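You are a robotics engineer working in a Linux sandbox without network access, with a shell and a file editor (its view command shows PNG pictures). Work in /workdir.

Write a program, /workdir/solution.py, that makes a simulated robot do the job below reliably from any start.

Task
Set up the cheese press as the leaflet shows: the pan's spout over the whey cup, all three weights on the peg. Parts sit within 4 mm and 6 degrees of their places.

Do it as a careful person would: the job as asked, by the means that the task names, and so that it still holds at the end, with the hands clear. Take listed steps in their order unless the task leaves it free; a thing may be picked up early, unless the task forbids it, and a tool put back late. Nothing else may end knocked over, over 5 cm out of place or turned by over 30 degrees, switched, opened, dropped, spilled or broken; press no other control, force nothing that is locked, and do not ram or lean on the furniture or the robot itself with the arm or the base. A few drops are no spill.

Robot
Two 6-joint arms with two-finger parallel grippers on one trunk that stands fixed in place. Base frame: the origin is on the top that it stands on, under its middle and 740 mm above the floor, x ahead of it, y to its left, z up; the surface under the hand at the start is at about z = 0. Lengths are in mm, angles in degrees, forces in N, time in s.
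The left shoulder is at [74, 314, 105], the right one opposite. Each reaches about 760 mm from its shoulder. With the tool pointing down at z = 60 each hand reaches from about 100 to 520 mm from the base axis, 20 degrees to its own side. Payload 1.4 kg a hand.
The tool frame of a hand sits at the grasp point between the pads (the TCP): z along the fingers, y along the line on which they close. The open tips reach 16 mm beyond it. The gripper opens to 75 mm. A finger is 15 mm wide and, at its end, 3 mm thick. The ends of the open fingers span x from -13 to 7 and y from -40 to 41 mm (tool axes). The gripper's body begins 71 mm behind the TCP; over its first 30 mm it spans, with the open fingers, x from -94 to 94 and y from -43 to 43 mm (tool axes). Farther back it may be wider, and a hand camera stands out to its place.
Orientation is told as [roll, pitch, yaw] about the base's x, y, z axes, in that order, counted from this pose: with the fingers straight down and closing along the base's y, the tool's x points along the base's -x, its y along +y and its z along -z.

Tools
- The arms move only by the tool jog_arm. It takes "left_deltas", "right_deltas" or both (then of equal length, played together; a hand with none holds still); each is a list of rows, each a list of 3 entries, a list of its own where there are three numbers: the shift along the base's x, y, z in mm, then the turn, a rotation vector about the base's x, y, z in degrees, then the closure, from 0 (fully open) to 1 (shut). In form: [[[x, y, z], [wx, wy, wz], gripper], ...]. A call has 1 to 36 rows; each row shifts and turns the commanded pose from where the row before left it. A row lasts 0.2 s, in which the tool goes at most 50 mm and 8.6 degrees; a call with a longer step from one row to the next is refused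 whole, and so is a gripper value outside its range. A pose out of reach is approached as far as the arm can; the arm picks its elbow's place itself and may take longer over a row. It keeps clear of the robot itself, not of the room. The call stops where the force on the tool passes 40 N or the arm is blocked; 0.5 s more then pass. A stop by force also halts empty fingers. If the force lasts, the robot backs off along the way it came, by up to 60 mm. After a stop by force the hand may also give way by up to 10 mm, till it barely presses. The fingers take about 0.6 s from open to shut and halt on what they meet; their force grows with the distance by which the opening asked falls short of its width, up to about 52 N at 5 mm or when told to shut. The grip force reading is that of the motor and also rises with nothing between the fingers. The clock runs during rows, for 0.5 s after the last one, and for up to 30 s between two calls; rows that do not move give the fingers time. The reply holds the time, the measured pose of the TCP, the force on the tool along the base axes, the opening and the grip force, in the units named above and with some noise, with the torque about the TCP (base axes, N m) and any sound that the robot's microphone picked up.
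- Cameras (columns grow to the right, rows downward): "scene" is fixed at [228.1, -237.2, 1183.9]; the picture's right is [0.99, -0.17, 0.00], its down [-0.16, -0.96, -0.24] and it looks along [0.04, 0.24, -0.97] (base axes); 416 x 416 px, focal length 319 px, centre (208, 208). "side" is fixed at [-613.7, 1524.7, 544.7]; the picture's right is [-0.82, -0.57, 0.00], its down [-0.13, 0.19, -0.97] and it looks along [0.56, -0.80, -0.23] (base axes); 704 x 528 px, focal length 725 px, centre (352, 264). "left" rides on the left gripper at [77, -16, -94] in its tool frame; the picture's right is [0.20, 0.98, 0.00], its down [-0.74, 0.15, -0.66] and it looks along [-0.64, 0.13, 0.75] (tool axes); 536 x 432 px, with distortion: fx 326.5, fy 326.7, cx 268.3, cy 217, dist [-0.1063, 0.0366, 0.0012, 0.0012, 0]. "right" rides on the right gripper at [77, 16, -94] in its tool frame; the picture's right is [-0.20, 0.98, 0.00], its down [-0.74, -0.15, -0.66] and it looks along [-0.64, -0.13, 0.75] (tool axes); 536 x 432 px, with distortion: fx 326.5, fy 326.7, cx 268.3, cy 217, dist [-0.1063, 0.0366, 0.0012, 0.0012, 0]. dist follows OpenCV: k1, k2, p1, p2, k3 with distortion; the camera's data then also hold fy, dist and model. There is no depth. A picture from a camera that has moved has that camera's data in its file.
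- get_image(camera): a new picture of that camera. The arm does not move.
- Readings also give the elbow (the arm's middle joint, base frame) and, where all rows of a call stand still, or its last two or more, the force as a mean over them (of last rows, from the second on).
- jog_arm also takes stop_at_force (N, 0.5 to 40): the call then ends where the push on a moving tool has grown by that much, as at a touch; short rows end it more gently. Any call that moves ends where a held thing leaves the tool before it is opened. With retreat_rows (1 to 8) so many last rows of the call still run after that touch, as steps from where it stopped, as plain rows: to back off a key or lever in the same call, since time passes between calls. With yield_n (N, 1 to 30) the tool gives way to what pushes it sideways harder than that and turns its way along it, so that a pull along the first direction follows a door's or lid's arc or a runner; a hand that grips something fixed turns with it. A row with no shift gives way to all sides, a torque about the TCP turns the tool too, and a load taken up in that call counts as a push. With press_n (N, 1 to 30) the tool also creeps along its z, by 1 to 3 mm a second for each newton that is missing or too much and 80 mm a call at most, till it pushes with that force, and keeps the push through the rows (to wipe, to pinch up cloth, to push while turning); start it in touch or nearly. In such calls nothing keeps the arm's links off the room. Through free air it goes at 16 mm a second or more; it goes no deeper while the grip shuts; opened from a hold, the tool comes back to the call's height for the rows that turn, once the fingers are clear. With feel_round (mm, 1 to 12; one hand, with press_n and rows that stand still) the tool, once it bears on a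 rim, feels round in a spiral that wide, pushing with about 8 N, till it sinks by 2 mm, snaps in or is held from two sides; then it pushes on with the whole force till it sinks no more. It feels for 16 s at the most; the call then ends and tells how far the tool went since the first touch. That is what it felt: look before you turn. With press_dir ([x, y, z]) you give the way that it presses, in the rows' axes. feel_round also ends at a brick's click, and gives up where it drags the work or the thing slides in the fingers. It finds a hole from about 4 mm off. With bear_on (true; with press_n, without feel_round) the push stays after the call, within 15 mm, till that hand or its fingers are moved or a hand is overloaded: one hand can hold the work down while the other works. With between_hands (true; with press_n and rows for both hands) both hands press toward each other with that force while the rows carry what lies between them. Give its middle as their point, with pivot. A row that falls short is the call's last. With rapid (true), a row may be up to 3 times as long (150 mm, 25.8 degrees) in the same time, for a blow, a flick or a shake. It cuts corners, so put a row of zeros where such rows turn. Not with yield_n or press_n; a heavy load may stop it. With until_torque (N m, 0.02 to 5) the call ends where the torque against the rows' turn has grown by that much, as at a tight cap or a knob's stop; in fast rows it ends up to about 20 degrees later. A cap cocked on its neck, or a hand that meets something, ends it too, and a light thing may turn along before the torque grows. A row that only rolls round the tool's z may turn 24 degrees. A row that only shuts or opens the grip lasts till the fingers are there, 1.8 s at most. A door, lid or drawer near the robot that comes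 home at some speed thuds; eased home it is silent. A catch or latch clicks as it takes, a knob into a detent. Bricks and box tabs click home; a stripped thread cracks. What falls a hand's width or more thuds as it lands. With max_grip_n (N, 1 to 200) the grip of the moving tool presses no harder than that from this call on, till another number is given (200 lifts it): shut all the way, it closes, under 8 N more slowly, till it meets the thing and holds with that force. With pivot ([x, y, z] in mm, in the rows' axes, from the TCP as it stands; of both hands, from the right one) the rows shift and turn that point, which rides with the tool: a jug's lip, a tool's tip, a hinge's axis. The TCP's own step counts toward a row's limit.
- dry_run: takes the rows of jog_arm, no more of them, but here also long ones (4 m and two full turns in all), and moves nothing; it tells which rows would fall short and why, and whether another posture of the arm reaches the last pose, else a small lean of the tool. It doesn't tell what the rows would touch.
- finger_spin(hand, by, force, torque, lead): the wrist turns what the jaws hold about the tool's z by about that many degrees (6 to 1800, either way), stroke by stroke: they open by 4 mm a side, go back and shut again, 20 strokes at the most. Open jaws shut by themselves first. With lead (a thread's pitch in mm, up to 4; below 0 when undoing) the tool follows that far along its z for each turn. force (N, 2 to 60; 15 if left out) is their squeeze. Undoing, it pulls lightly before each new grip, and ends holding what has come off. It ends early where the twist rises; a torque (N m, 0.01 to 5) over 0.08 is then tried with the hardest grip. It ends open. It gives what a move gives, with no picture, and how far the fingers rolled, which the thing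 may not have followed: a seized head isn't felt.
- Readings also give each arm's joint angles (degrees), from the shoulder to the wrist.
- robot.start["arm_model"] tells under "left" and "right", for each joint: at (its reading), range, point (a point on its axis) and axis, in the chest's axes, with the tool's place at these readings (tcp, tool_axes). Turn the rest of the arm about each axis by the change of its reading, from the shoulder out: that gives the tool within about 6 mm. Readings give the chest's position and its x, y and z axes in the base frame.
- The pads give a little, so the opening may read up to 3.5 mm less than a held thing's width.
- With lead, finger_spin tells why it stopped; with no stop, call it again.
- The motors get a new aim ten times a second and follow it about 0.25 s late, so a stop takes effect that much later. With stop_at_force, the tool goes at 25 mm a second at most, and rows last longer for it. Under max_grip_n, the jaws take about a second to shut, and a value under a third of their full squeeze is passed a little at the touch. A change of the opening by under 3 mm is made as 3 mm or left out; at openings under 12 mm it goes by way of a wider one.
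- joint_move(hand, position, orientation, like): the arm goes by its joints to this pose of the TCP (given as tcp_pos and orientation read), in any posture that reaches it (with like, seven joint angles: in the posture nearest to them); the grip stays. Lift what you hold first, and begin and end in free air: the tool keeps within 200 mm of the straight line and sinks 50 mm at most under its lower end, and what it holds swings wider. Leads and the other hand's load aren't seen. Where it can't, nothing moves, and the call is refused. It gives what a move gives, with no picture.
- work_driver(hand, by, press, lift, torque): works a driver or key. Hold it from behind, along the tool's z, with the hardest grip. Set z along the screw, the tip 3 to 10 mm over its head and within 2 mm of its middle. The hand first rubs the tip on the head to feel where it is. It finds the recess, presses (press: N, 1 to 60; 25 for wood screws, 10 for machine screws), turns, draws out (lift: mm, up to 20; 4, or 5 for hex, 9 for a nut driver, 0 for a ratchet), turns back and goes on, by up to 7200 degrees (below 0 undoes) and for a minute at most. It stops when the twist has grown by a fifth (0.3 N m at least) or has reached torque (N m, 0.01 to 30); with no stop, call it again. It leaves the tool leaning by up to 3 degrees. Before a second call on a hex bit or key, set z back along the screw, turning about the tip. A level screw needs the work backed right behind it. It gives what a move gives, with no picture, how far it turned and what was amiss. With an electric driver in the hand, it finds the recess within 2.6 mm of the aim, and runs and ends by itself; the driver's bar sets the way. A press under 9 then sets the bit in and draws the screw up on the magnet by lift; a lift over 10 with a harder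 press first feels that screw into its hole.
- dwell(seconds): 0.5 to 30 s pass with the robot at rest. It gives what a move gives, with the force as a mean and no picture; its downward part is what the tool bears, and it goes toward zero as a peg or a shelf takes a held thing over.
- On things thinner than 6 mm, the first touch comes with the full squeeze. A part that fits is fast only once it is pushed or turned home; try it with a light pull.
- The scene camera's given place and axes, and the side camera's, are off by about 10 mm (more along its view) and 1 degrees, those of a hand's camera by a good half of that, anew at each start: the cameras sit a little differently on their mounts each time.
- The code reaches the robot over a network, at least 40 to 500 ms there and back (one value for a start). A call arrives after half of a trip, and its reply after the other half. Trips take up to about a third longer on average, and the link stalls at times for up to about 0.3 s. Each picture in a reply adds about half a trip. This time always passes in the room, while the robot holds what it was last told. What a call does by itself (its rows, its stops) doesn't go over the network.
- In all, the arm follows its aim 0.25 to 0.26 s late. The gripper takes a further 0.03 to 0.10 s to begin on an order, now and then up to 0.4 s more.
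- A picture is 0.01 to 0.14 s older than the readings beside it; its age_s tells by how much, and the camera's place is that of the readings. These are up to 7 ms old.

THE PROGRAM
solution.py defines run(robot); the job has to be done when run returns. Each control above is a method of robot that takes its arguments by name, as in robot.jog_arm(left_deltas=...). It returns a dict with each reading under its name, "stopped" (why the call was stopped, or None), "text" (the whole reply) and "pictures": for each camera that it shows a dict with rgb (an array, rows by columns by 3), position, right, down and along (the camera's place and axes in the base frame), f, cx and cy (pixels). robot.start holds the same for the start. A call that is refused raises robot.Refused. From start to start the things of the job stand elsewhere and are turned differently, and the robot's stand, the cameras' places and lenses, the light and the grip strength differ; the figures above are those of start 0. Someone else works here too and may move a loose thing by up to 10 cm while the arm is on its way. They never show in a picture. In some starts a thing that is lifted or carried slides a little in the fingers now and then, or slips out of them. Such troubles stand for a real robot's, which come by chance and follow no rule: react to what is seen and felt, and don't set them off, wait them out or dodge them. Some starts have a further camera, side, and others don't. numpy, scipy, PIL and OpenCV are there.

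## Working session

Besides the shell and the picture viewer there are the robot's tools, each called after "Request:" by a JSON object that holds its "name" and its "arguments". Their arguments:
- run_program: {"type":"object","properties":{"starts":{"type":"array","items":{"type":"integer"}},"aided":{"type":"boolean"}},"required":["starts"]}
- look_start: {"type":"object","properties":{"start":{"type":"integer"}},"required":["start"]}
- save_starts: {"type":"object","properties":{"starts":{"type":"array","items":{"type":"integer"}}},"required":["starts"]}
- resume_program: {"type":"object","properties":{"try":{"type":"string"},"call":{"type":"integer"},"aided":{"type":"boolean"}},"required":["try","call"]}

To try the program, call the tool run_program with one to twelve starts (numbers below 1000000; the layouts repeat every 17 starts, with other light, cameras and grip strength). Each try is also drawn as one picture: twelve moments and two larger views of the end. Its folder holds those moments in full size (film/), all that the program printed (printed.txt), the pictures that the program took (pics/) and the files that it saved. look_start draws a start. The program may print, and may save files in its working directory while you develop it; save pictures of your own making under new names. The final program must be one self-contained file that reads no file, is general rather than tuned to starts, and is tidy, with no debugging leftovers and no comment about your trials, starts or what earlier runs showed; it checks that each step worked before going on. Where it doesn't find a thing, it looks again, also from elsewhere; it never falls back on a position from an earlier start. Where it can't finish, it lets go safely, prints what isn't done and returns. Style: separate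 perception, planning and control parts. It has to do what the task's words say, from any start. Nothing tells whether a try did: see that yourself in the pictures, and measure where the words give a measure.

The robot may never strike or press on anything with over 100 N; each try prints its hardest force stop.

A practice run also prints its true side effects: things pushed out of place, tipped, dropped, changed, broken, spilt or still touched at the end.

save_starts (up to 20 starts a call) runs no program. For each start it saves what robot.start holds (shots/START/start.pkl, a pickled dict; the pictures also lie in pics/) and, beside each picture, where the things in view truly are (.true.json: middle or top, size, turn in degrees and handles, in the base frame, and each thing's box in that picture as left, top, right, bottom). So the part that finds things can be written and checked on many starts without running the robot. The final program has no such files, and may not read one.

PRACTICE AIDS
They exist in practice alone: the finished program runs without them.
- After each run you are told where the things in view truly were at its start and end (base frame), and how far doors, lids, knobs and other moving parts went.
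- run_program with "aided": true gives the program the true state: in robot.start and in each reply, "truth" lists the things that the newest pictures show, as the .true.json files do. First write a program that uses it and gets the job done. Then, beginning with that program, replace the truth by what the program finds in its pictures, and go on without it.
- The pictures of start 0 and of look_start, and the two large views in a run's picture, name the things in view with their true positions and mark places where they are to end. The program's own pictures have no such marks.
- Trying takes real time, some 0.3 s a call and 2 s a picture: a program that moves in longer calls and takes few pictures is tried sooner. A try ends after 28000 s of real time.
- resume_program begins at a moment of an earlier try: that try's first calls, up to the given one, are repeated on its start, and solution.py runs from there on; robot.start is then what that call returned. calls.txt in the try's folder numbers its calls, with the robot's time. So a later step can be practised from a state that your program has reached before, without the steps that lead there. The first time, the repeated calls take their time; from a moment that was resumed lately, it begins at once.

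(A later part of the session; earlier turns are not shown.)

```bash
cd /workdir; cat src/9_*.py
```

```text
# ======================================================================================
# The job
# ======================================================================================

# A seat lies on a parent. The entry is the height over it at which the part first may touch, and
# guides are (thing, height) whose axes the part has to meet there. The play is the misfit allowed.
Seat = namedtuple('Seat', 'parent local entry guides play', defaults=((), 3.2))
TRIES = 9
SURE = .8
LANDED = 3.5
LEEWAY = 1.2


class Missing(Trouble):
    """A thing isn't where it was thought to be."""

    def __init__(self, thing):
        super().__init__(f'the {thing.kind.name} was not in sight')
        self.thing = thing


class NotFound(Trouble):
    """A thing is nowhere to be seen."""


def seat_pose(seat, height=0):
    """A pose over the seat. At the entry it is in line with the guides, wherever they truly stand."""
    pose = seat.parent.pose() @ seat.local
    offsets = [carry(inverse(pose) @ thing.pose(), np.array([(0, 0, z)]))[0, :2] for thing, z in seat.guides]
    return pose @ shift(*np.mean(offsets or [(0, 0)], axis=0) * np.clip(1.5 * height / seat.entry, 0, 1), height)


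def points_round(thing):
    return carry(thing.pose(), thing.shape.balls()[:, :3] * (1.2, 1.2, 1))


def points_at_stake(thing, seat):
    """Points round a thing's foot as it hovers over its seat, and round what it has to meet."""
    radius = thing.shape.half[1] * 1.1
    points = [carry(seat_pose(seat), ring(radius, seat.entry + z, 10)) for z in (1, HOVER + 8)]
    points += [carry(guide.pose(), ring(12, z - 40, 4)) for guide, z in seat.guides if guide.kind is POST]
    points += [carry(seat_pose(seat), ring(12, 30, 12, 90))] * (thing.kind is PAN)
    return np.concatenate(points)


def steepness(thing):
    """How steeply (a sine) a camera should look down on a thing."""
    return .8 if thing.kind is PAN else .45


def misfit(thing, seat):
    """How far a thing is from its seat: sideways, upward, and in degrees."""
    offset, period = inverse(seat_pose(seat)) @ thing.pose(), thing.kind.period
    yaw = (bearing(offset[:3, 0]) + period / 2) % period - period / 2 if period else 0
    return norm(offset[:2, 3]), offset[2, 3], np.hypot(tilt(offset), yaw)


def turned_as_it_is(thing, seat):
    """The turn on its seat that is nearest to how the thing lies."""
    yaw, period = bearing((inverse(seat_pose(seat)) @ thing.pose())[:3, 0]), thing.kind.period
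    return turn('z', period * np.round(yaw / period) if period else yaw)


def is_seated(thing, seat, leeway=0):
    across, above, angle = misfit(thing, seat)
    return max(across, abs(above) - 1.2, angle - .8) < seat.play + leeway


def persist(step, *arguments):
    """Takes a step, and twice more if an arm was held up."""
    for _ in range(2):
        with suppress(Stopped, OutOfReach):
            return step(*arguments)
    return step(*arguments)


class Job:
    def __init__(self, robot):
        self.robot, self.world = robot, World(robot.start)
        self.hands = {limb: Hand(robot, name, limb) for name, limb in self.world.limbs.items()}
        add = self.world.add
        self.base, self.plate, self.mould, self.pan, self.follower, self.cup, self.rack, self.block = (
            add(kind) for kind in (BASE, PLATE, MOULD, PAN, FOLLOWER, CUP, RACK, BLOCK))
        self.weights, self.posts = [add(WEIGHT) for _ in range(3)], []
        self.todo, self.done = [], {}

    def leaflet(self):
        """The steps in their order. The holes that lie farthest from the rack are filled first."""
        base, rack_place = self.base, self.rack.pose()[:3, 3]
        shoulder = min((limb.kinematics.shoulder for limb in self.hands), key=lambda place: norm(place - rack_place))
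        holes = sorted(shift(*HOLES.T, 20), key=lambda hole: -norm((base.pose() @ hole)[:3, 3] - shoulder))
        posts = sorted(self.posts, key=lambda post: norm(post.pose()[:3, 3] - shoulder))
        weights = sorted(self.weights, key=lambda weight: -weight.pose()[0, 3])
        return [(self.cup, Seat(base, shift(CUP_SEAT, 0, 6), 5)),
                (self.pan, Seat(base, shift(z=50), 4, play=2.7)),
                (self.mould, Seat(base, shift(z=56), 14, [(self.pan, 10)], 2.4)),
                (self.follower, Seat(base, shift(z=111), 25, [(self.mould, 70)], 2.4)),
                (self.block, Seat(base, shift(z=123), 25, [(self.follower, 35)], 2.4)),
                *[(post, Seat(base, hole, 30)) for post, hole in zip(posts, holes)],
                (self.plate, Seat(base, shift(z=168), 37, [(post, 180) for post in posts])),
                *[(weight, Seat(base, shift(z=z), 273 - z, [(self.plate, 100)]))
                  for weight, z in zip(weights, (182, 208, 234))]]

    def on_table(self, pose):
        """A seat for a stopover."""
        return Seat(self.world.table, pose, BOARD, play=10)

    def sockets(self):
        """The seats in the rack."""
        return [Seat(self.rack, shift(x), 24) for x in SOCKETS]

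    def seat_under(self, thing):
        """The seat or the socket over which the thing is, if any."""
        seats = [seat for part, seat in self.todo if part is thing] + self.sockets() * (thing.kind is POST)
        return next((seat for seat in seats if misfit(thing, seat)[0] < 12), None)

    # ---------------------------------------------------------------- moving about

    def route(self, limb, joints, wanted=28):
        """Takes an arm to joint angles round all that is known to be in the way."""
        space = Space(self.world, limb, other_at=self.world.other(limb).joints())
        if norm(joints - limb.joints()) > 1:
            path = plan_route(space, limb.joints(), joints, self.world.random, wanted)
            self.hands[limb].follow(path[1:], LADEN if space.held else FAST)

    def travel(self, limb, tool):
        """Takes a hand to a pose by a clear route; the other arm makes way if it must."""
        joints, other = limb.kinematics.solve(tool), self.world.other(limb)
        if np.isnan(joints).any():
            raise OutOfReach('the pose is too far')
        if Space(self.world, limb, other_at=other.joints()).gaps(joints[None])[0, -1] < 15:
            self.rest(other)
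        try:
            self.route(limb, joints)
        except OutOfReach:
            self.rest(other)
            self.route(limb, joints)

    def rest(self, limb, swings=(20, 50, 85, 125)):
        """Takes an arm out of the way, to the first of the swings at which it is clear of everything."""
        self.route(limb, plan_rest(self.world, limb, swings))

    def unfold(self):
        """Lifts both hands straight off the table and swings them back, out of the scene camera's view."""
        for limb, hand in self.hands.items():
            tool = limb.pose()
            swing = bearing(tool[:3, 3] - limb.kinematics.shoulder)
            lean = turn('z', swing) @ turn('y', -16) @ turn('z', -swing)
            rise = hand.line(tool, frame((*tool[:2, 3], max(tool[2, 3], 185)), (lean @ tool)[:3, :3]))
            rests = np.array([beside_shoulder(limb, angle) for angle in (swing * limb.kinematics.side, PARKED)])
            hand.follow(np.r_[rise[1:], limb.kinematics.solve(rests)], FAST)

    # ---------------------------------------------------------------- looking

    def picture(self, name):
        return self.world.develop(name, self.robot.get_image(camera=name)['pictures'][name])

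    def look(self, limb, wanted=()):
        """Takes a picture with a hand and measures what it shows. Returns the things that were seen."""
        return self.world.observe(self.picture(self.hands[limb].name), wanted)

    def watch(self, limb, points, other_at=None, least=25, **options):
        """Brings a hand's camera to where it sees the points. Returns whether it got there."""
        other_at = self.world.other(limb).joints() if other_at is None else other_at
        for joints in plan_views(self.world, limb, points, other_at, least, **options)[:3]:
            try:
                self.route(limb, joints, least + 3)
            except OutOfReach:
                continue
            self.hands[limb].open(OPENING)
            return True
        return False

    def free_limbs(self, place):
        """The arms that hold nothing, the nearer to a place first."""
        limbs = [limb for limb in self.hands if not self.world.held_by(limb)]
        return sorted(limbs, key=lambda limb: norm(limb.kinematics.shoulder[:2] - place))

    def survey(self):
        """Finds all parts, and learns from the base where the arms truly are."""
        self.unfold()
        overview = self.picture('scene')
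        for thing in self.world.things:
            self.world.find(overview, thing, TABLE_AREA + (-SCENE_ERROR, SCENE_ERROR))
        self.world.note_bare_table(overview)
        for limb in self.hands:
            self.world.calibrate(self.picture(self.hands[limb].name))
        for limb in self.hands:
            persist(self.learn_arm, limb)
        persist(self.find_missing)
        self.rack.shape = rack(SOCKETS, False)
        for x in SOCKETS:
            post = self.world.add(POST)
            post.put(self.rack, self.rack.pose() @ shift(x), variance(.5, .5, .3, 1.5, 1.5, .1))
            post.located = True
            self.posts.append(post)
        self.todo = self.leaflet()

    def learn_arm(self, limb):
        """Looks at the base from several sides, and searches for it anew after every second miss."""
        visited, seen = [], 0
        while seen < 3 and len(visited) < 8:
            if not self.base.located:
                self.search(self.base)
            self.watch(limb, carry(self.base.pose(), ring(100, 50, 16)), least=45, unlike=visited, distance=280)
            visited.append(limb.joints())
            picture = self.picture(self.hands[limb].name)
            self.world.calibrate(picture)
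            if self.base in self.world.observe(picture, [self.base]):
                seen += 1
            elif len(visited) - seen in (2, 4):
                self.base.located = False
        with suppress(OutOfReach):
            self.rest(limb)

    def find_missing(self):
        for thing in self.world.things:
            if not thing.located:
                self.search(thing)

    def look_again(self, thing):
        """Whether a thing that did not show is in its place after all, as seen from other sides."""
        thing.in_doubt = True
        try:
            for limb in self.free_limbs(thing.pose()[:2, 3]):
                self.watch(limb, points_round(thing), least=35, unlike=[limb.joints()], distance=280, steep=.6)
                if thing in self.look(limb, [thing]):
                    return True
            return False
        finally:
            thing.in_doubt = False

    def search(self, thing):
        """Searches near a thing's last place, then everywhere; at last for a poorer likeness, too."""
        last, grid = thing.last_place, mesh((230, 410), range(-520, 600, 180))
        rounds = [(TABLE_AREA, grid)]
        if last is not None:
            rounds = [(around(last, 130), [last, last]), (TABLE_AREA, grid[norm(grid - last, axis=1).argsort()])]
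        if not any(self.sweep(thing, area, centres, strictness) for strictness in (1, .7) for area, centres in rounds):
            raise NotFound(f'the {thing.kind.name} was not found')

    def sweep(self, thing, area, centres, strictness):
        """Looks over an area from above the table, then round the centres with the hands."""
        world, visited = self.world, []
        for limb in self.hands:
            with suppress(OutOfReach):
                self.rest(limb, (PARKED, 85, 50))
        overview, bearers = self.picture('scene'), [self.rack] + [other.parent for other in world.things]
        world.review(overview, [other for other in world.located() if not other.parent and other not in bearers])
        if world.find(overview, thing, area, strictness):
            return True
        for centre in centres:
            limb = self.free_limbs(centre)[0]
            if self.watch(limb, ring(100, 20, 12, *centre), least=35, unlike=visited[-1:], distance=320, steep=.7):
                visited.append(limb.joints())
                picture = self.picture(self.hands[limb].name)
                world.observe(picture, ())
                if world.find(picture, thing, around(centre, 170), strictness):
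                    return True
        return False

    # ---------------------------------------------------------------- picking up

    def pick(self, thing, seat):
        """Grips a thing and lifts it, unless it only needs a nudge. Returns the move that the grasp is for."""
        world, grip, move = self.world, thing.kind.grip, None
        self.see_facing(thing)
        across, above, _ = misfit(thing, seat)
        lift = 0 if is_seated(thing, seat, 4) else max(38, (across < 20) * (seat.entry + HOVER - above))
        for _ in range(4):
            last, move = move, plan_move(world, thing, lift, seat_pose(seat), seat.entry, move and move.limb)
            limb, hand = move.limb, self.hands[move.limb]
            ready = thing.pose() @ move.grasp @ shift(z=-APPROACH)
            off = to_twist(inverse(ready) @ limb.pose())
            if last and norm(off[:3]) < 14 and norm(off[3:]) < 12:
                break
            hand.open(grip.opening)
            self.travel(limb, ready)
            self.expect(limb, thing)
        try:
            self.grip(hand, thing, move.grasp)
        except Trouble:
            thing.spoilt.append(thing.pose() @ move.grasp)
            world.disturb(thing)
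            hand.open(grip.opening)
            hand.glide(limb.pose() @ shift(z=-(inverse(ready) @ limb.pose())[2, 3]))
            raise
        world.take(limb, thing, move.grasp)
        hand.settle(shift(z=lift) @ limb.pose(), across=6, along=6, tries=2)
        self.expect(limb, thing)
        if thing.gripped_at_end():
            raise Trouble(f'the {thing.kind.name} slid through the fingers')
        return move

    def grip(self, hand, thing, grasp):
        """Comes in with a last look on the way, shuts the fingers, and checks how wide they stand."""
        grip = thing.kind.grip
        hand.settle(thing.pose() @ grasp @ shift(z=-32), across=2.5, along=3, tries=2)
        self.expect(hand.limb, thing)
        hand.settle(thing.pose() @ grasp, across=1.6, along=1.6, tries=4)
        hand.shut(grip.force)
        if not hand.holds(grip.width):
            raise Trouble(f'the fingers shut to {hand.limb.width:.0f} mm on the {thing.kind.name}')

    def expect(self, limb, thing):
        """Looks at a thing. Neither it nor any other that should show may be gone."""
        if thing not in self.look(limb, [thing]):
            raise Missing(thing)
        if self.world.suspects:
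            raise Missing(self.world.suspects[0])

    def view(self, limb, thing, unlike=()):
        """Takes a good look at a thing; at the pan from above, for its spout."""
        self.watch(limb, points_round(thing), least=28, unlike=unlike, steep=steepness(thing))
        self.expect(limb, thing)

    def see_facing(self, thing):
        """Looks at a thing from above until it shows which way it faces."""
        visited = []
        while not thing.facing_known:
            if len(visited) == 4:
                raise Trouble(f'the {thing.kind.name} does not show which way it faces')
            limb = self.free_limbs(thing.pose()[:2, 3])[0]
            self.watch(limb, carry(thing.pose(), ring(95, 18, 16)), least=35, unlike=visited, distance=260)
            visited.append(limb.joints())
            self.expect(limb, thing)

    # ---------------------------------------------------------------- putting down

    def place(self, thing, seat):
        """Carries the held thing over its seat, lines it up by sight, and lowers it. Leaves it gripped."""
        limb, hand, goal = thing.parent, self.hands[thing.parent], seat_pose(seat)
        turned = plan_placing(self.world, limb, thing, inverse(thing.local), goal, seat.entry)
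        clear = standoff(goal, seat.entry)

        def tool_at(height):
            return seat_pose(seat, height) @ turned @ inverse(thing.local)

        if is_seated(thing, seat, 4):
            turned = turned_as_it_is(thing, seat)
            self.post_watcher(thing, seat, tool_at)
            if self.lower(hand, thing, seat, tool_at):
                return
        self.draw_out(hand, thing)
        self.travel(limb, tool_at(clear))
        for _ in range(3):
            self.world.let_slide(thing, 1.5)
            self.line_up(hand, thing, seat, tool_at)
            try:
                hand.settle(tool_at(seat.entry + 3.5), thing.local[:3, 3], 1.1, 2.5, 6)
                if self.lower(hand, thing, seat, tool_at):
                    return
            except (Missing, OutOfReach):
                hand.press(tool_at(clear))
                raise
            hand.press(tool_at(seat.entry + HOVER))
        raise Trouble(f'the {thing.kind.name} would not go in')

    def draw_out(self, hand, thing):
        """Lifts the held thing straight out of the seat or socket that it may be in."""
        seat = self.seat_under(thing)
        depth = seat.entry - misfit(thing, seat)[1] if seat else -np.inf
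        if depth > -6:
            hand.settle(shift(z=depth + HOVER + 3) @ hand.limb.pose(), across=6, along=6, tries=2)

    def post_watcher(self, thing, seat, tool_at, doubt=None):
        """Brings the free hand to where it sees the held thing meet its seat, and is in nobody's way."""
        limb, watcher = thing.parent, self.world.other(thing.parent)
        sweep = limb.kinematics.solve(np.array([limb.pose(), tool_at(0), tool_at(0) @ shift(z=-RETREAT)]))
        sweep = sweep[~np.isnan(sweep).any(1)]
        if not self.watch(watcher, points_at_stake(thing, seat), sweep, doubt=doubt, steep=steepness(thing)):
            self.rest(watcher)

    def line_up(self, hand, thing, seat, tool_at):
        """Hovers the thing over its seat. The other hand watches, from further sides while doubt is left."""
        limb, hover, mate = hand.limb, seat.entry + HOVER, seat.guides[0][0] if seat.guides else seat.parent
        for view in range(1 if mate is self.world.table else 3):
            doubt = self.world.doubt_between(thing, mate)
            if view and spread(doubt) < SURE and thing.facing_known:
                break
            self.post_watcher(thing, seat, tool_at, doubt)
            for round_ in range(4):
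                self.check(thing, seat)
                off = to_twist(inverse(limb.pose()) @ tool_at(hover))
                if norm(off[3:]) > 15:
                    raise Trouble(f'the {thing.kind.name} has turned in the hand')
                if view + round_ and norm(hand.miss(tool_at(hover), thing.local[:3, 3])[:2]) < 2.5:
                    break
                hand.settle(tool_at(hover), thing.local[:3, 3], 2, 3, 2)

    def check(self, thing, seat):
        """Both hands look at the held thing and at what it goes on."""
        supports = [support for support, _ in seat.guides] + [self.base] * (seat.parent is self.base)
        seen = set()
        for limb in (thing.parent, self.world.other(thing.parent)):
            seen.update(self.look(limb, [thing] + supports))
        if thing not in seen:
            raise Missing(thing)
        if supports and not seen.intersection(supports):
            raise Missing(self.base)

    def lower(self, hand, thing, seat, tool_at):
        """Lowers the thing and brings it to the middle of its seat. Returns whether it is seen to sit."""
        guides = [guide for guide, _ in seat.guides]
        stack = [thing] + [guide for guide in guides if guide.kind in (MOULD, FOLLOWER, PLATE)]
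        for round_ in range(5):
            stuck = self.descend(hand, thing, seat, tool_at)
            self.world.touch(thing, guides)
            self.check(thing, seat)
            _, above, angle = misfit(thing, seat)
            if len(stack) > 1 and above < LANDED:
                self.world.nest(*stack)
            middle = seat_pose(seat)[:2, 3] - np.mean([part.pose()[:2, 3] for part in stack], axis=0)
            centred = norm(middle) < 1 + .3 * round_ + (seat.play - 2.4) / 2 if guides else True
            askew = thing.kind is PAN and angle > 2 + .4 * round_
            if stuck or round_ == 4 or above < LANDED and centred and not askew:
                break
            if above < LANDED:
                tool = tool_at(1.5) if askew else shift(*middle, np.clip(1.5 - above, 0, 1.5)) @ hand.limb.pose()
                hand.settle(tool, thing.local[:3, 3], .6, 1.5, 4)
        return is_seated(thing, seat, LEEWAY)

    def descend(self, hand, thing, seat, tool_at):
        """Goes down in steps, pushing a little where the thing sticks. Returns whether it stayed stuck."""
        above, push = misfit(thing, seat)[1], 0
        while above > (LANDED if push else 2.6) and push < 12:
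            step = 6 if push or above > seat.entry - 10 or above < 12 else min(20, above - 6)
            hand.press(tool_at(max(above - step, .5)), push, 1.5 * (push > 3))
            before, above = above, misfit(thing, seat)[1]
            push = push + 3 if before - above < 1.5 else 0
        if push:
            hand.press(hand.limb.pose())
        return push >= 12 and above > LANDED

    def release(self, thing, parent):
        """Lets go without a jerk, draws back along the fingers, and looks at the thing."""
        limb = thing.parent
        hand = self.hands[limb]
        hand.unload()
        self.world.leave(thing, parent)
        hand.open(release_width(thing.kind))
        hand.glide(limb.pose() @ shift(z=-RETREAT))
        wanted = [thing] + [parent] * (parent is self.base)
        seen = self.look(limb, wanted) + self.look(self.world.other(limb), wanted)
        if thing not in seen or thing.kind is PAN:
            self.view(limb, thing)
        self.see_facing(thing)

    def set_aside(self, thing):
        """Puts the held thing down where it can stand, to be gripped anew."""
        if thing.kind is POST:
            others = [post for post in self.posts if post is not thing]
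            seat = max(self.sockets(), key=lambda socket: min(misfit(post, socket)[0] for post in others))
        else:
            seat = self.on_table(plan_stopover(self.world, thing))
        self.place(thing, seat)
        self.release(thing, self.rack if thing.kind is POST else None)

    # ---------------------------------------------------------------- the steps

    def fit(self, thing, seat):
        """Brings one part to its seat from wherever it is, and sees that it sits there."""
        setbacks, trouble, leeway = 0, None, 0
        for _ in range(TRIES):
            try:
                last, trouble, move = trouble, None, None
                if last:
                    self.recover(last)
                self.find_missing()
                if last and not (thing.held or isinstance(last, Missing)):
                    if self.sits(self.free_limbs(thing.pose()[:2, 3])[0], thing, seat, LEEWAY):
                        return
                if not thing.held:
                    move, setbacks = self.pick(thing, seat), 0
                if setbacks >= 2:
                    self.set_aside(thing)
                elif move and norm(move.goal - seat_pose(seat)) > 25:
                    self.place(thing, self.on_table(move.goal))
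                    self.release(thing, None)
                else:
                    limb = thing.parent
                    self.place(thing, seat)
                    self.release(thing, seat.parent)
                    if is_seated(thing, seat, leeway) or self.sits(limb, thing, seat, leeway):
                        return
                    leeway = min(leeway + LEEWAY / 2, LEEWAY)
            except NotFound:
                raise
            except Trouble as error:
                trouble, setbacks = error, setbacks + 1
        raise Trouble(f'the {thing.kind.name} is not in its place' + (f': {trouble}' if trouble else ''))

    def sits(self, limb, thing, seat, leeway):
        """Whether a thing is in its seat, as seen from a new side."""
        self.view(limb, thing, [limb.joints()])
        self.see_facing(thing)
        return is_seated(thing, seat, leeway)

    def recover(self, trouble):
        """Brings the belief up to date after something has gone amiss."""
        missing = trouble.thing if isinstance(trouble, Missing) else None
        if missing and not missing.held and not self.look_again(missing):
            self.world.lose(missing)
        for limb, hand in self.hands.items():
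            thing = self.world.held_by(limb)
            if not thing:
                continue
            hand.wait()
            if hand.holds(thing.kind.grip.width):
                self.world.let_slide(thing, 8 if thing is missing else 2)
                self.look(limb, [thing])
            if not hand.holds(thing.kind.grip.width) or thing.gripped_at_end() and self.seat_under(thing):
                self.follow_fall(hand, thing)

    def follow_fall(self, hand, thing):
        """A thing that has slipped is looked for in the seat under it, or else counts as lost."""
        seat = self.seat_under(thing)
        if seat:
            self.world.drop(thing, seat_pose(seat))
            self.release(thing, seat.parent)
        else:
            self.world.lose(thing)
            hand.open(thing.kind.grip.opening)

    def assemble(self):
        while self.todo:
            thing, seat = self.todo[0]
            self.fit(thing, seat)
            self.done[thing] = self.todo.pop(0)[1]

    def inspect(self):
        """Looks the press over from both sides, and puts what is not in its place back on the list."""
        points = carry(self.base.pose(), np.r_[ring(75, 60, 10), ring(50, 220, 6)])
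        for limb in self.hands:
            if self.watch(limb, points, least=40, distance=330):
                self.look(limb, list(self.done))
            for thing, _ in self.misplaced():
                with suppress(Missing):
                    self.view(limb, thing, [limb.joints()])
            self.rest(limb)
        self.todo = self.misplaced()

    def misplaced(self):
        return [(thing, seat) for thing, seat in self.done.items() if not is_seated(thing, seat, 3)]

    def withdraw(self):
        """Puts down whatever a hand still holds, and takes both hands away."""
        for limb, hand in self.hands.items():
            thing = self.world.held_by(limb)
            with suppress(Trouble):
                if thing:
                    self.set_aside(thing)
            with suppress(Trouble):
                if thing and thing.held:
                    hand.sink()
                    self.release(thing, None)
            with suppress(Trouble):
                self.rest(limb)


def run(robot):
    job = Job(robot)
    try:
        job.survey()
        job.assemble()
        persist(job.inspect)
    except (Trouble, ValueError) as trouble:
        print(f'Stopped: {trouble}.')
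    job.withdraw()
    if job.todo or not job.done:
        print('Not in place:', ', '.join(thing.kind.name for thing, _ in job.todo) or 'all parts')
    else:
        print('The cheese press is set up.')
```

```bash
cd /workdir; cat src/5_*.py
```

```text
# ======================================================================================
# Perception: one filter for the errors of arms and cameras and for the poses of the parts
# ======================================================================================

JOINT_OFFSET = 2.5
JOINT_DRIFT = np.array([.12, .12, .12, .2, .2, .2])
JOINT_GIVE = np.array([0, .15, .15, .5, .4, .4])


def variance(*sigmas):
    return np.diag(np.square(np.hstack(sigmas).astype(float)))


class Belief:
    """The joint covariance of all members; each member keeps its own estimate."""

    def __init__(self):
        self.doubt, self.members = np.zeros((0, 0)), []

    def enrol(self, member, doubt):
        member.span = slice(len(self.doubt), len(self.doubt) + len(doubt))
        self.doubt = np.pad(self.doubt, (0, len(doubt)))
        self.doubt[member.span, member.span] = doubt
        self.members.append(member)

    def fade(self, span, kept, fresh):
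        """Keeps a share of what is known of some states and adds fresh doubt."""
        self.doubt[span] *= kept
        self.doubt[:, span] *= kept
        self.doubt[span, span] += fresh

    def relative(self, thing, viewer):
        """The pose of a thing from a viewer, and the rates of its own twist by the states."""
        pose, count = thing.pose(), len(self.doubt)
        return inverse(viewer.pose()) @ pose, adjoint(inverse(pose)) @ (thing.rates(count) - viewer.rates(count))

    def expect(self, thing, viewer, noise):
        """The pose of a thing from a viewer, and its covariance."""
        pose, rates = self.relative(thing, viewer)
        return pose, rates @ self.doubt @ rates.T + noise

    def absorb(self, thing, viewer, fit, noise):
        """Iterated update from a fit that was made under the doubt that expect() gave."""
        done = np.zeros(len(self.doubt))
        for _ in range(3):
            pose, rates = self.relative(thing, viewer)
            shared = self.doubt @ rates.T
            total = rates @ shared + noise
            step = shared @ np.linalg.solve(total, to_twist(inverse(pose) @ fit.pose) + rates @ done) - done
            for member in self.members:
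                member.nudge(step[member.span])
            done += step
        self.doubt -= shared @ fit.information @ np.linalg.solve(np.eye(6) + total @ fit.information, shared.T)
        self.doubt = (self.doubt + self.doubt.T) / 2


class Body:
    """Something with a pose on a parent: a camera, a part, a piece of furniture."""

    def __init__(self, belief, parent, local, doubt):
        self.belief, self.parent, self.local = belief, parent, local
        belief.enrol(self, doubt)

    def pose(self):
        return self.parent.pose() @ self.local if self.parent else self.local

    def rates(self, count):
        """The twist of the body, told at the base's origin, for one unit of each state of the filter."""
        out = self.parent.rates(count) if self.parent else np.zeros((6, count))
        out[:, self.span] += adjoint(self.pose())
        return out

    def nudge(self, twist):
        self.local = self.local @ from_twist(twist)

    def put(self, parent, pose, doubt):
        """Starts afresh from this pose in the base frame, riding on the parent."""
        self.parent, self.local = parent, inverse(parent.pose()) @ pose if parent else pose
        self.belief.fade(self.span, 0, doubt)

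    def loosen(self, doubt):
        self.belief.fade(self.span, 1, doubt)


class Limb:
    """Where an arm truly is: its readings plus offsets, a wandering rest, and give under load."""

    def __init__(self, belief, side, tool, camera):
        self.belief, self.kinematics = belief, Kinematics(side)
        self.readings, self.width, self.load = self.kinematics.solve(tool), OPENING, ()
        self.errors = np.array([np.zeros(6), np.zeros(6), JOINT_GIVE])
        belief.enrol(self, variance([JOINT_OFFSET] * 6, JOINT_DRIFT, .7 * JOINT_GIVE))
        self.told_mount = inverse(tool) @ camera
        self.camera = Body(belief, self, self.told_mount, variance([5.5] * 3, [.55] * 3))
        self.calibrated, self.cached = False, None

    def torques(self, joints):
        return self.kinematics.torques(joints, LINK_MASSES + self.load)

    def error(self, joints):
        return self.errors[0] + self.errors[1] + self.errors[2] * self.torques(joints)

    def joints(self):
        return self.readings + self.error(self.readings)

    def pose(self):
        if self.cached is None:
            self.cached = self.kinematics.tool(self.joints())
        return self.cached

    def rates(self, count):
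        screws, out = self.kinematics.screws(self.joints()), np.zeros((6, count))
        out[:, self.span] = np.c_[screws, screws, screws * self.torques(self.readings)]
        return out

    def nudge(self, step):
        self.errors, self.cached = self.errors + step.reshape(3, 6), None

    def read(self, tool):
        """Takes a new reading of the tool's pose."""
        readings = self.kinematics.solve(tool)
        kept = np.exp(-norm(readings - self.readings) / 60)
        wandering = slice(self.span.start + 6, self.span.start + 12)
        self.belief.fade(wandering, kept, (1 - kept ** 2) * variance(JOINT_DRIFT))
        self.errors[1] *= kept
        self.readings, self.cached = readings, None

    def blockers(self):
        links = self.kinematics.links(self.joints())
        return [(links[-1], gripper_solids(self.width), 1.5)] + [(links[i], [s], 0) for i, s in LINK_SOLIDS]
```

```bash
cd /workdir; cat src/6_*.py
```

```text
# ======================================================================================
# Perception: finding parts and keeping track of them
# ======================================================================================

FIT_NOISE = variance([.25] * 3, [.15] * 3)
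NEST_PLAY = .9
GOOD_FIT = .4
POST_END, POST_END_CONTRAST = 183, .7
TABLE_AREA = np.array([(110, 530), (-620, 700)])
SCENE_ERROR = 50
# Ramps, from 0 at the first value to 1 at the second, of brightness, warmth, greenness and warmth in the dark.
COLOURS = {'wood': [(0, 70, 105), (1, .25, .42)],
           'blue': [(1, -.05, -.25)],
           'steel': [(0, 35, 60), (1, .6, .45), (1, -.25, -.1)],
           'pale': [(0, 80, 120), (1, .5, .38), (1, -.25, -.1)],
           'curd': [(0, 70, 110), (1, .55, .42), (2, .025, .06)],
           'iron': [(0, 170, 110), (3, .38, .26), (1, -.35, -.2)],
           'dark': [(0, 160, 110)]}


def colour_score(picture, poses, spots):
    """How well the colours suit a part at each pose (told from the camera); unseen spots are undecided."""
    score = 1
    for colour, points in spots.items():
        points = carry(poses, points)
        pixels = picture.project(points)
        x, y = np.moveaxis(np.clip(np.rint(pixels), 0, picture.size - 1).astype(int), -1, 0)
        red, green, blue = np.moveaxis(picture.image[y, x], -1, 0)
        bright = np.maximum(np.maximum(red, green), blue)
        values = (bright, (red - blue) / (bright + 10), (green - (red + blue) / 2) / (bright + 10),
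                  (red - blue) / (bright + 45))
        suits = np.prod([np.clip((values[i] - zero) / (one - zero), 0, 1) for i, zero, one in COLOURS[colour]], axis=0)
        seen = picture.holds(pixels, 0) * picture.free[y, x] * (points[..., 2] > 20)
        score = score * (seen * suits + (1 - seen) * .45).mean(-1)
    return score ** (1 / len(spots))


def scan(picture, camera, kind, places):
    """The places at which an upright part is likely, as poses, best first."""
    if not len(places):
        return []
    view = inverse(camera)
    colour = colour_score(picture, view @ frame(places), kind.spots)
    pixel = np.median(norm(places - camera[:3, 3], axis=1)) / picture.focal[0]
    slack = min(SLACKS, key=lambda s: abs(s * pixel - 5))

    def edge_score(at, points, directions):
        some = np.unique(np.linspace(0, len(points) - 1, 110).astype(int))
        seen = carry(view, at[:, None] + points[some])
        normals = picture.normals(seen[len(seen) // 2], directions[some] @ view[:3, :3].T)[1]
        return picture.edge_score(picture.project(seen), normals, slack)

    def outline(shape, eye):
        points, directions = shape.outline(eye, max(3 * pixel, 4))
        keep = ~hidden(eye, points, [(np.eye(4), shape.solids, -.3)])
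        return points[keep], directions[keep]

    core = Shape(kind.shape.solids[:4], *([edge for edge in edges if edge.x == edge.y == 0]
                                          for edges in (kind.shape.rims, kind.shape.walls)))
    score, yaw = np.zeros(len(places)), np.zeros(len(places))
    cells = np.unique(places[:, :2] // (30 * pixel + 10), axis=0, return_inverse=True)[1].ravel()
    for cell in range(cells.max() + 1):
        at = places[cells == cell]
        score[cells == cell] = edge_score(at, *outline(core, camera[:3, 3] - at.mean(0)))
    if kind is RACK:
        tree, merit, yaws = KDTree(places), np.r_[score + .2 * colour, 0], np.arange(0, 360, 1.5)
        rows = carry(turn('z', yaws), np.outer(SOCKETS, (1, 0, 0)))
        keep = np.argsort(-merit[:-1])[:1200]
        places, colour = places[keep], colour[keep]
        scores = merit[tree.query(places[:, None] + rows[:, None], distance_upper_bound=3)[1]].sum(2)
        score, yaw = scores.max(0), yaws[scores.argmax(0)]
    elif kind.period:
        keep = np.argsort(-score - colour)[:400]
        places, colour, yaws = places[keep], colour[keep], np.arange(0, kind.period, 4)
        points, directions = outline(kind.shape, np.array([0, 0, 2000.]))
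        scores = np.array([edge_score(places, carry(t, points), carry(t, directions)) for t in turn('z', yaws)])
        score, yaw = scores.max(0), yaws[scores.argmax(0)]
    found = []
    for i in np.argsort(-score - .4 * colour)[:600]:
        if all(norm(places[i] - pose[:3, 3]) > 16 for pose in found):
            found.append(frame(places[i]) @ turn('z', yaw[i]))
    return found


class Thing(Body):
    """A part in the room."""

    def __init__(self, belief, kind):
        super().__init__(belief, None, np.eye(4), np.zeros((6, 6)))
        self.kind, self.shape, self.located = kind, kind.shape, False
        self.home, self.last_place, self.refuted, self.spoilt = None, None, [], []
        self.facing_known, self.in_doubt, self.fell = True, False, False

    def put(self, parent, pose, doubt):
        super().put(parent, pose, doubt)
        self.facing_known = self.kind is not PAN

    @property
    def held(self):
        return isinstance(self.parent, Limb)

    def gripped_at_end(self):
        """Whether the held thing has slid down so far that the fingers have only its very top."""
        return inverse(self.local)[2, 3] > max(self.kind.grip.heights) + 19

    def slide(self, amount):
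        """The doubt that a slide and a swivel between the pads bring."""
        about_pads = adjoint(inverse(self.local))
        return amount ** 2 * about_pads @ variance(1, .4, 1, .8, 1.6, .8) @ about_pads.T

    def stray(self):
        """How far the thing may have strayed unseen and yet be near."""
        if self.held:
            return self.slide(5)
        return variance(2.5, 2.5, 2, 2, 2, 3) if self.parent else resting_doubt(self.kind, 10, 8)


def resting_doubt(kind, across, yaw):
    """A part lies on the table or on a board, or aslant on a board's edge."""
    if kind is BASE:
        return variance(across, across, .1, .03, .03, yaw)
    if kind is RACK:
        return variance(across, across, .5, .3, .3, yaw)
    slant = min(7.5, 280 / kind.shape.reach)
    return variance(across, across, 3, slant, slant, yaw if kind.period else .1)


def outdoes(fit, other, lead):
    """Whether a fit is plainly the better one, and matches at least so many more edge points."""
    better = fit.quality > max(other.quality + .12, GOOD_FIT + .05) and fit.points > .7 * other.points
    return better and (fit.quality - other.quality) * fit.points > lead


def around(place, reach):
    return [(middle - reach, middle + reach) for middle in place]


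class World:
    """All that is known of the robot and the parts."""

    def __init__(self, start):
        self.belief, self.random = Belief(), np.random.default_rng(0)
        told = {name: Picture(start['pictures'][name]).told_pose for name in ('scene', 'left', 'right')}
        self.limbs = {hand: Limb(self.belief, side, read_tool(start, hand), told[hand])
                      for hand, side in (('left', 1), ('right', -1))}
        self.cameras = {hand: limb.camera for hand, limb in self.limbs.items()}
        self.cameras['scene'] = Body(self.belief, None, told['scene'], variance(7, 7, 13, .7, .7, .7))
        self.table = Body(self.belief, None, np.eye(4), np.zeros((6, 6)))
        self.things, self.suspects = [], []
        self.bare_places, self.vacated = np.zeros((0, 3)), []

    def add(self, kind):
        self.things.append(Thing(self.belief, kind))
        return self.things[-1]

    def located(self):
        return [thing for thing in self.things if thing.located]

    def other(self, limb):
        return next(other for other in self.limbs.values() if other is not limb)

    def held_by(self, limb):
        return next((thing for thing in self.located() if thing.parent is limb), None)

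    def take(self, limb, thing, grasp):
        """The thing now rides in the hand, about as the grasp had it."""
        if not thing.parent:
            thing.home = frame(thing.pose()[:3, 3]) @ turn('z', bearing(thing.pose()[:3, 0]))
            if tilt(thing.pose()) < 4:
                self.vacated.append((thing.home[:3, 3], thing.shape.half[1]))
        thing.put(limb, limb.pose() @ inverse(grasp), np.zeros((6, 6)))
        self.let_slide(thing, 1.5)
        limb.load = ((5, tuple(TCP + carry(thing.local, thing.shape.middle[None] * (0, 0, .6))[0]), thing.kind.mass),)

    def let_slide(self, thing, amount):
        thing.loosen(thing.slide(amount))

    def touch(self, thing, others):
        """The held thing has met the others: it may have slid in the fingers, and pushed them aside."""
        self.let_slide(thing, 1)
        for other in others:
            other.loosen(variance(1.2, 1.2, .1, .1, .1, .3))

    def nest(self, thing, guide):
        """A thing that is down in or on a round guide is about on that guide's axis."""
        expected, doubt = self.belief.expect(thing, guide, FIT_NOISE)
        information = variance(1, 1, 0, 0, 0, 0) / NEST_PLAY ** 2
        off = np.r_[-expected[:2, 3] @ expected[:2, :2], 0, 0, 0, 0]
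        step = np.linalg.solve(np.linalg.inv(doubt) + information, information @ off)
        self.belief.absorb(thing, guide, Fit(expected @ from_twist(step), information, 1, 0), FIT_NOISE)

    def disturb(self, thing):
        """The fingers may have pushed the thing."""
        thing.put(thing.parent, thing.pose(), thing.stray())

    def lose(self, thing):
        """The thing has left the hand, or isn't where it was thought to stand."""
        thing.last_place, thing.fell = thing.pose()[:2, 3], thing.held
        if thing.held:
            thing.parent.load = ()
        elif not thing.parent:
            thing.refuted.append(thing.last_place)
        thing.put(None, thing.pose(), np.zeros((6, 6)))
        thing.located = False

    def drop(self, thing, pose):
        """The held thing has probably fallen on to this place."""
        thing.put(thing.parent, frame(pose[:3, 3]) @ turn('z', bearing(thing.pose()[:3, 0])), thing.stray())

    def leave(self, thing, parent):
        """The thing now stands where the hand left it."""
        thing.parent.load = ()
        thing.put(parent, thing.pose(), variance(1.5, 1.5, 2, 1.5, 1.5, 1.5))
        if parent:
            parent.loosen(variance(.5, .5, .02, .01, .01, .2))

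    def develop(self, name, data):
        """A picture from the named camera, with the hand's own gripper blanked."""
        picture = Picture(data)
        picture.camera, picture.limb = self.cameras[name], self.limbs.get(name)
        if picture.limb:
            picture.limb.read(picture.told_pose @ inverse(picture.limb.told_mount))
            picture.mask(gripper_solids(picture.limb.width), picture.camera.local)
        return picture

    def blockers(self, viewer, thing=None):
        """All that can hide the thing from a camera, but for the viewer's own arm."""
        blockers = [(other.pose(), other.shape.solids, 0) for other in self.located() if other is not thing]
        return blockers + [blocker for limb in self.limbs.values() if limb is not viewer for blocker in limb.blockers()]

    def tracker(self, picture, thing, shape=None):
        blockers = self.blockers(picture.limb, thing) + (picture.limb.blockers()[:1] if picture.limb else [])
        view = inverse(picture.camera.pose())
        return Tracker(picture, shape or thing.shape, [(view @ pose, solids, grow) for pose, solids, grow in blockers])

    def doubt_between(self, thing, other):
        """The covariance of a thing's place from another's, in the base frame's axes."""
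        axes = thing.pose()[:3, :3]
        return axes @ self.belief.expect(thing, other, FIT_NOISE)[1][:3, :3] @ axes.T

    def share_seen(self, limb, tool, points):
        """The share of the points that the hand's camera would see from a tool pose."""
        camera = tool @ limb.camera.local
        seen = carry(inverse(camera), points)
        framed = (np.abs(seen[:, :2]) < seen[:, 2:] * (.75, .6)).all(1)
        blockers = self.blockers(limb) + [(tool, gripper_solids(OPENING), 3)]
        return np.mean(framed & ~hidden(camera[:3, 3], points, blockers))

    def calibrate(self, picture):
        """Finds the hand camera's true place from the open fingers, if that is still to do."""
        limb, free = picture.limb, picture.free
        if limb.calibrated:
            return
        picture.free, picture.maps = np.ones_like(free), {}
        expected, doubt = self.belief.expect(limb, picture.camera, FIT_NOISE)
        fit = Tracker(picture, finger_outline(limb.width)).fit(expected, doubt, self.random)
        limb.calibrated = fit.quality > .65
        if limb.calibrated:
            self.belief.absorb(limb, picture.camera, fit, FIT_NOISE)
        picture.mask(gripper_solids(limb.width), picture.camera.local)

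    def try_fit(self, picture, thing, stray=0):
        expected, doubt = self.belief.expect(thing, picture.camera, FIT_NOISE + stray)
        return self.tracker(picture, thing).fit(expected, doubt, self.random)

    def measure(self, picture, thing, wanted):
        """Fits a thing near where it is believed to be, and learns from it if the fit is good."""
        least = 25 if wanted else 50
        if len(self.tracker(picture, thing).visible(inverse(picture.camera.pose()) @ thing.pose())[0]) < least:
            return False
        if wanted:
            thing.loosen(thing.stray() * (.006 if thing.held else .003))
        if thing.kind is POST and thing.parent is picture.limb:
            self.find_end(picture, thing)
        fit = self.try_fit(picture, thing)
        if wanted and fit.quality < .7 and fit.points >= 45:
            wide = self.try_fit(picture, thing, thing.stray())
            if outdoes(wide, fit, 30 if thing.kind is BASE else 0):
                thing.loosen(thing.stray())
                fit = wide
        good = fit.quality > GOOD_FIT and fit.points >= least
        if good:
            self.belief.absorb(thing, picture.camera, fit, FIT_NOISE)
            if wanted and thing.kind is PAN:
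                self.find_spout(picture, thing)
        elif not thing.parent and fit.points >= 100 and fit.quality < (.32 if thing.kind is BASE else .2):
            if all(norm(place - thing.pose()[:2, 3]) > 20 for place in thing.refuted):
                self.suspects.append(thing)
        return good

    def find_end(self, picture, post):
        """Learns how far a post has slid down from where its top shows between the fingers."""
        pose = inverse(picture.camera.pose()) @ post.pose()
        heights = np.arange(min(inverse(post.local)[2, 3], 165) - 25, POST_END - 9, .5)
        strips = turn('z', bearing(inverse(pose)[:3, 3]) + np.arange(-20, 21, 5))
        pixels = picture.project(carry(pose @ strips, np.outer(heights, (0, 0, 1)) + (8, 0, 0)))
        shades = np.log(cv2.remap(picture.image, pixels.astype(np.float32), None, cv2.INTER_LINEAR) + 25)
        change = np.median(norm(shades[:, 4:] - shades[:, :-4], axis=2), axis=0) * picture.holds(pixels).all(0)[4:]
        ends = heights[4:][change > POST_END_CONTRAST]
        if len(ends):
            post.put(post.parent, post.pose() @ shift(z=ends[0] - POST_END), post.slide(2))

    def find_spout(self, picture, pan):
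        """Learns which way the pan faces if its spout shows, where it is expected or anywhere round it."""
        tracker, expected = self.tracker(picture, pan, SPOUT), inverse(picture.camera.pose()) @ pan.pose()

        def score(pose):
            points, directions = tracker.visible(pose)
            if len(points) < 25:
                return 0
            edges = picture.normals(carry(pose, points), directions @ pose[:3, :3].T)
            return picture.edge_score(*edges, 2) * np.sqrt(min(len(points), 80))

        for yaws in ([0], np.arange(0, 360, 2.5)):
            pose = max(expected @ turn('z', yaws), key=score)
            fit = tracker.refine(pose, pose, variance(.5, .5, .5, .3, .3, 2))
            if fit.quality > .53 and fit.points >= 25:
                yaw = bearing((inverse(expected) @ fit.pose)[:3, 0])
                if abs(yaw) > 1.5:
                    pan.put(pan.parent, pan.pose() @ turn('z', yaw), variance(3, 3, 2, 2, 2, 1))
                    self.measure(picture, pan, False)
                pan.facing_known = True
                return

    def observe(self, picture, wanted):
        """Measures the wanted things and any others near by, surest first.

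        Returns those that were seen, and those that they stand on.
        """
        view, order, self.suspects = inverse(picture.camera.pose()), [], []
        for thing in self.located():
            middle = carry(view @ thing.pose(), thing.shape.middle[None])[0]
            near = middle[2] > 30 and norm(middle) < 480 and (np.abs(middle[:2]) < middle[2] + thing.shape.reach).all()
            if thing in wanted or near and thing.kind is not RACK:
                order.append((thing.kind is not BASE, -np.prod(thing.shape.half[:2]) / norm(middle) ** 2, thing))
        order.sort(key=lambda entry: entry[:2])
        seen = [thing for *_, thing in order if self.measure(picture, thing, thing in wanted)]
        seen += [thing.parent for thing in seen if thing.parent in self.things]
        self.suspects = [thing for thing in self.suspects if thing not in seen]
        return seen

    def review(self, picture, things):
        """Looks round for those of the things that are plainly gone from their places."""
        for thing in things:
            fit = self.try_fit(picture, thing)
            if fit.points >= 25 and fit.quality * colour_score(picture, fit.pose, thing.kind.spots) < .15:
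                pose = thing.pose()
                if not self.find(picture, thing, around(pose[:2, 3], 130)):
                    thing.put(None, pose, resting_doubt(thing.kind, 4, 4))
                    thing.located = True

    def note_bare_table(self, picture):
        """Notes where the table between the arms is bare."""
        places = mesh(range(130, 470, 15), range(-200, 260, 15), [0])
        poses = inverse(picture.camera.pose()) @ frame(places)
        self.bare_places = places[colour_score(picture, poses, {'pale': ring(10, 0, 6)}) > .9]

    def vacant(self, picture, thing, poses):
        """The poses at which the thing would neither show nor stand where another one is known to."""
        eye, points = picture.camera.pose()[:3, 3], carry(poses, next(iter(thing.kind.spots.values()))[::2])
        rays = points.reshape(-1, 3) - eye
        beyond = eye + rays * (1 + 30 / norm(rays, axis=1, keepdims=True))
        others = [other for other in self.located() if thing not in (other, other.parent)]
        covered = hidden(eye, beyond, [(other.pose(), other.shape.solids, 1) for other in others])
        free = covered.reshape(points.shape[:-1]).mean(-1) < .55
        feet = poses[:, None, :3, 3] * (1, 1, 0) + np.outer((3, 12), (0, 0, 1))
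        for other in () if thing.fell else others:
            free &= other.shape.distance(carry(inverse(other.pose()), feet)).min(1) > 0
        return free

    def find(self, picture, thing, area, strictness=1):
        """Searches an area for a thing, wherever it was thought to be. Returns whether it is there."""
        camera, kind, best = picture.camera.pose(), thing.kind, (0,)
        places = mesh(*(np.arange(low, high, 4) for low, high in area), [kind.rest])
        places = places[colour_score(picture, inverse(camera) @ frame(places), kind.spots) > .6 * strictness]
        for place in thing.refuted[-2:] * (picture.limb is None):
            places = places[norm(places[:, :2] - place, axis=1) > 12]
        for pose in scan(picture, camera, kind, places[self.vacant(picture, thing, frame(places))])[:6]:
            thing.put(None, pose, resting_doubt(kind, 5, 3))
            fit = self.try_fit(picture, thing)
            colour = colour_score(picture, fit.pose, kind.spots)
            merit = fit.quality * colour * (fit.points >= 20)
            if merit > best[0] and self.vacant(picture, thing, camera @ fit.pose[None])[0]:
                best = merit, pose, fit
        thing.located = best[0] > (.3 if kind is RACK else .36) * strictness
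        if thing.located:
            _, pose, fit = best
            thing.put(None, pose, resting_doubt(kind, 60, 20))
            expected, doubt = self.belief.expect(thing, picture.camera, FIT_NOISE)
            fit = self.tracker(picture, thing).refine(fit.pose, expected, doubt)
            self.belief.absorb(thing, picture.camera, fit, FIT_NOISE)
        return thing.located


def read_tool(reply, hand):
    axes = Rotation.from_euler('xyz', reply[hand + '_orientation'], degrees=True).as_matrix()
    return frame(reply[hand + '_tcp_pos'], axes) @ FINGERS_DOWN
```

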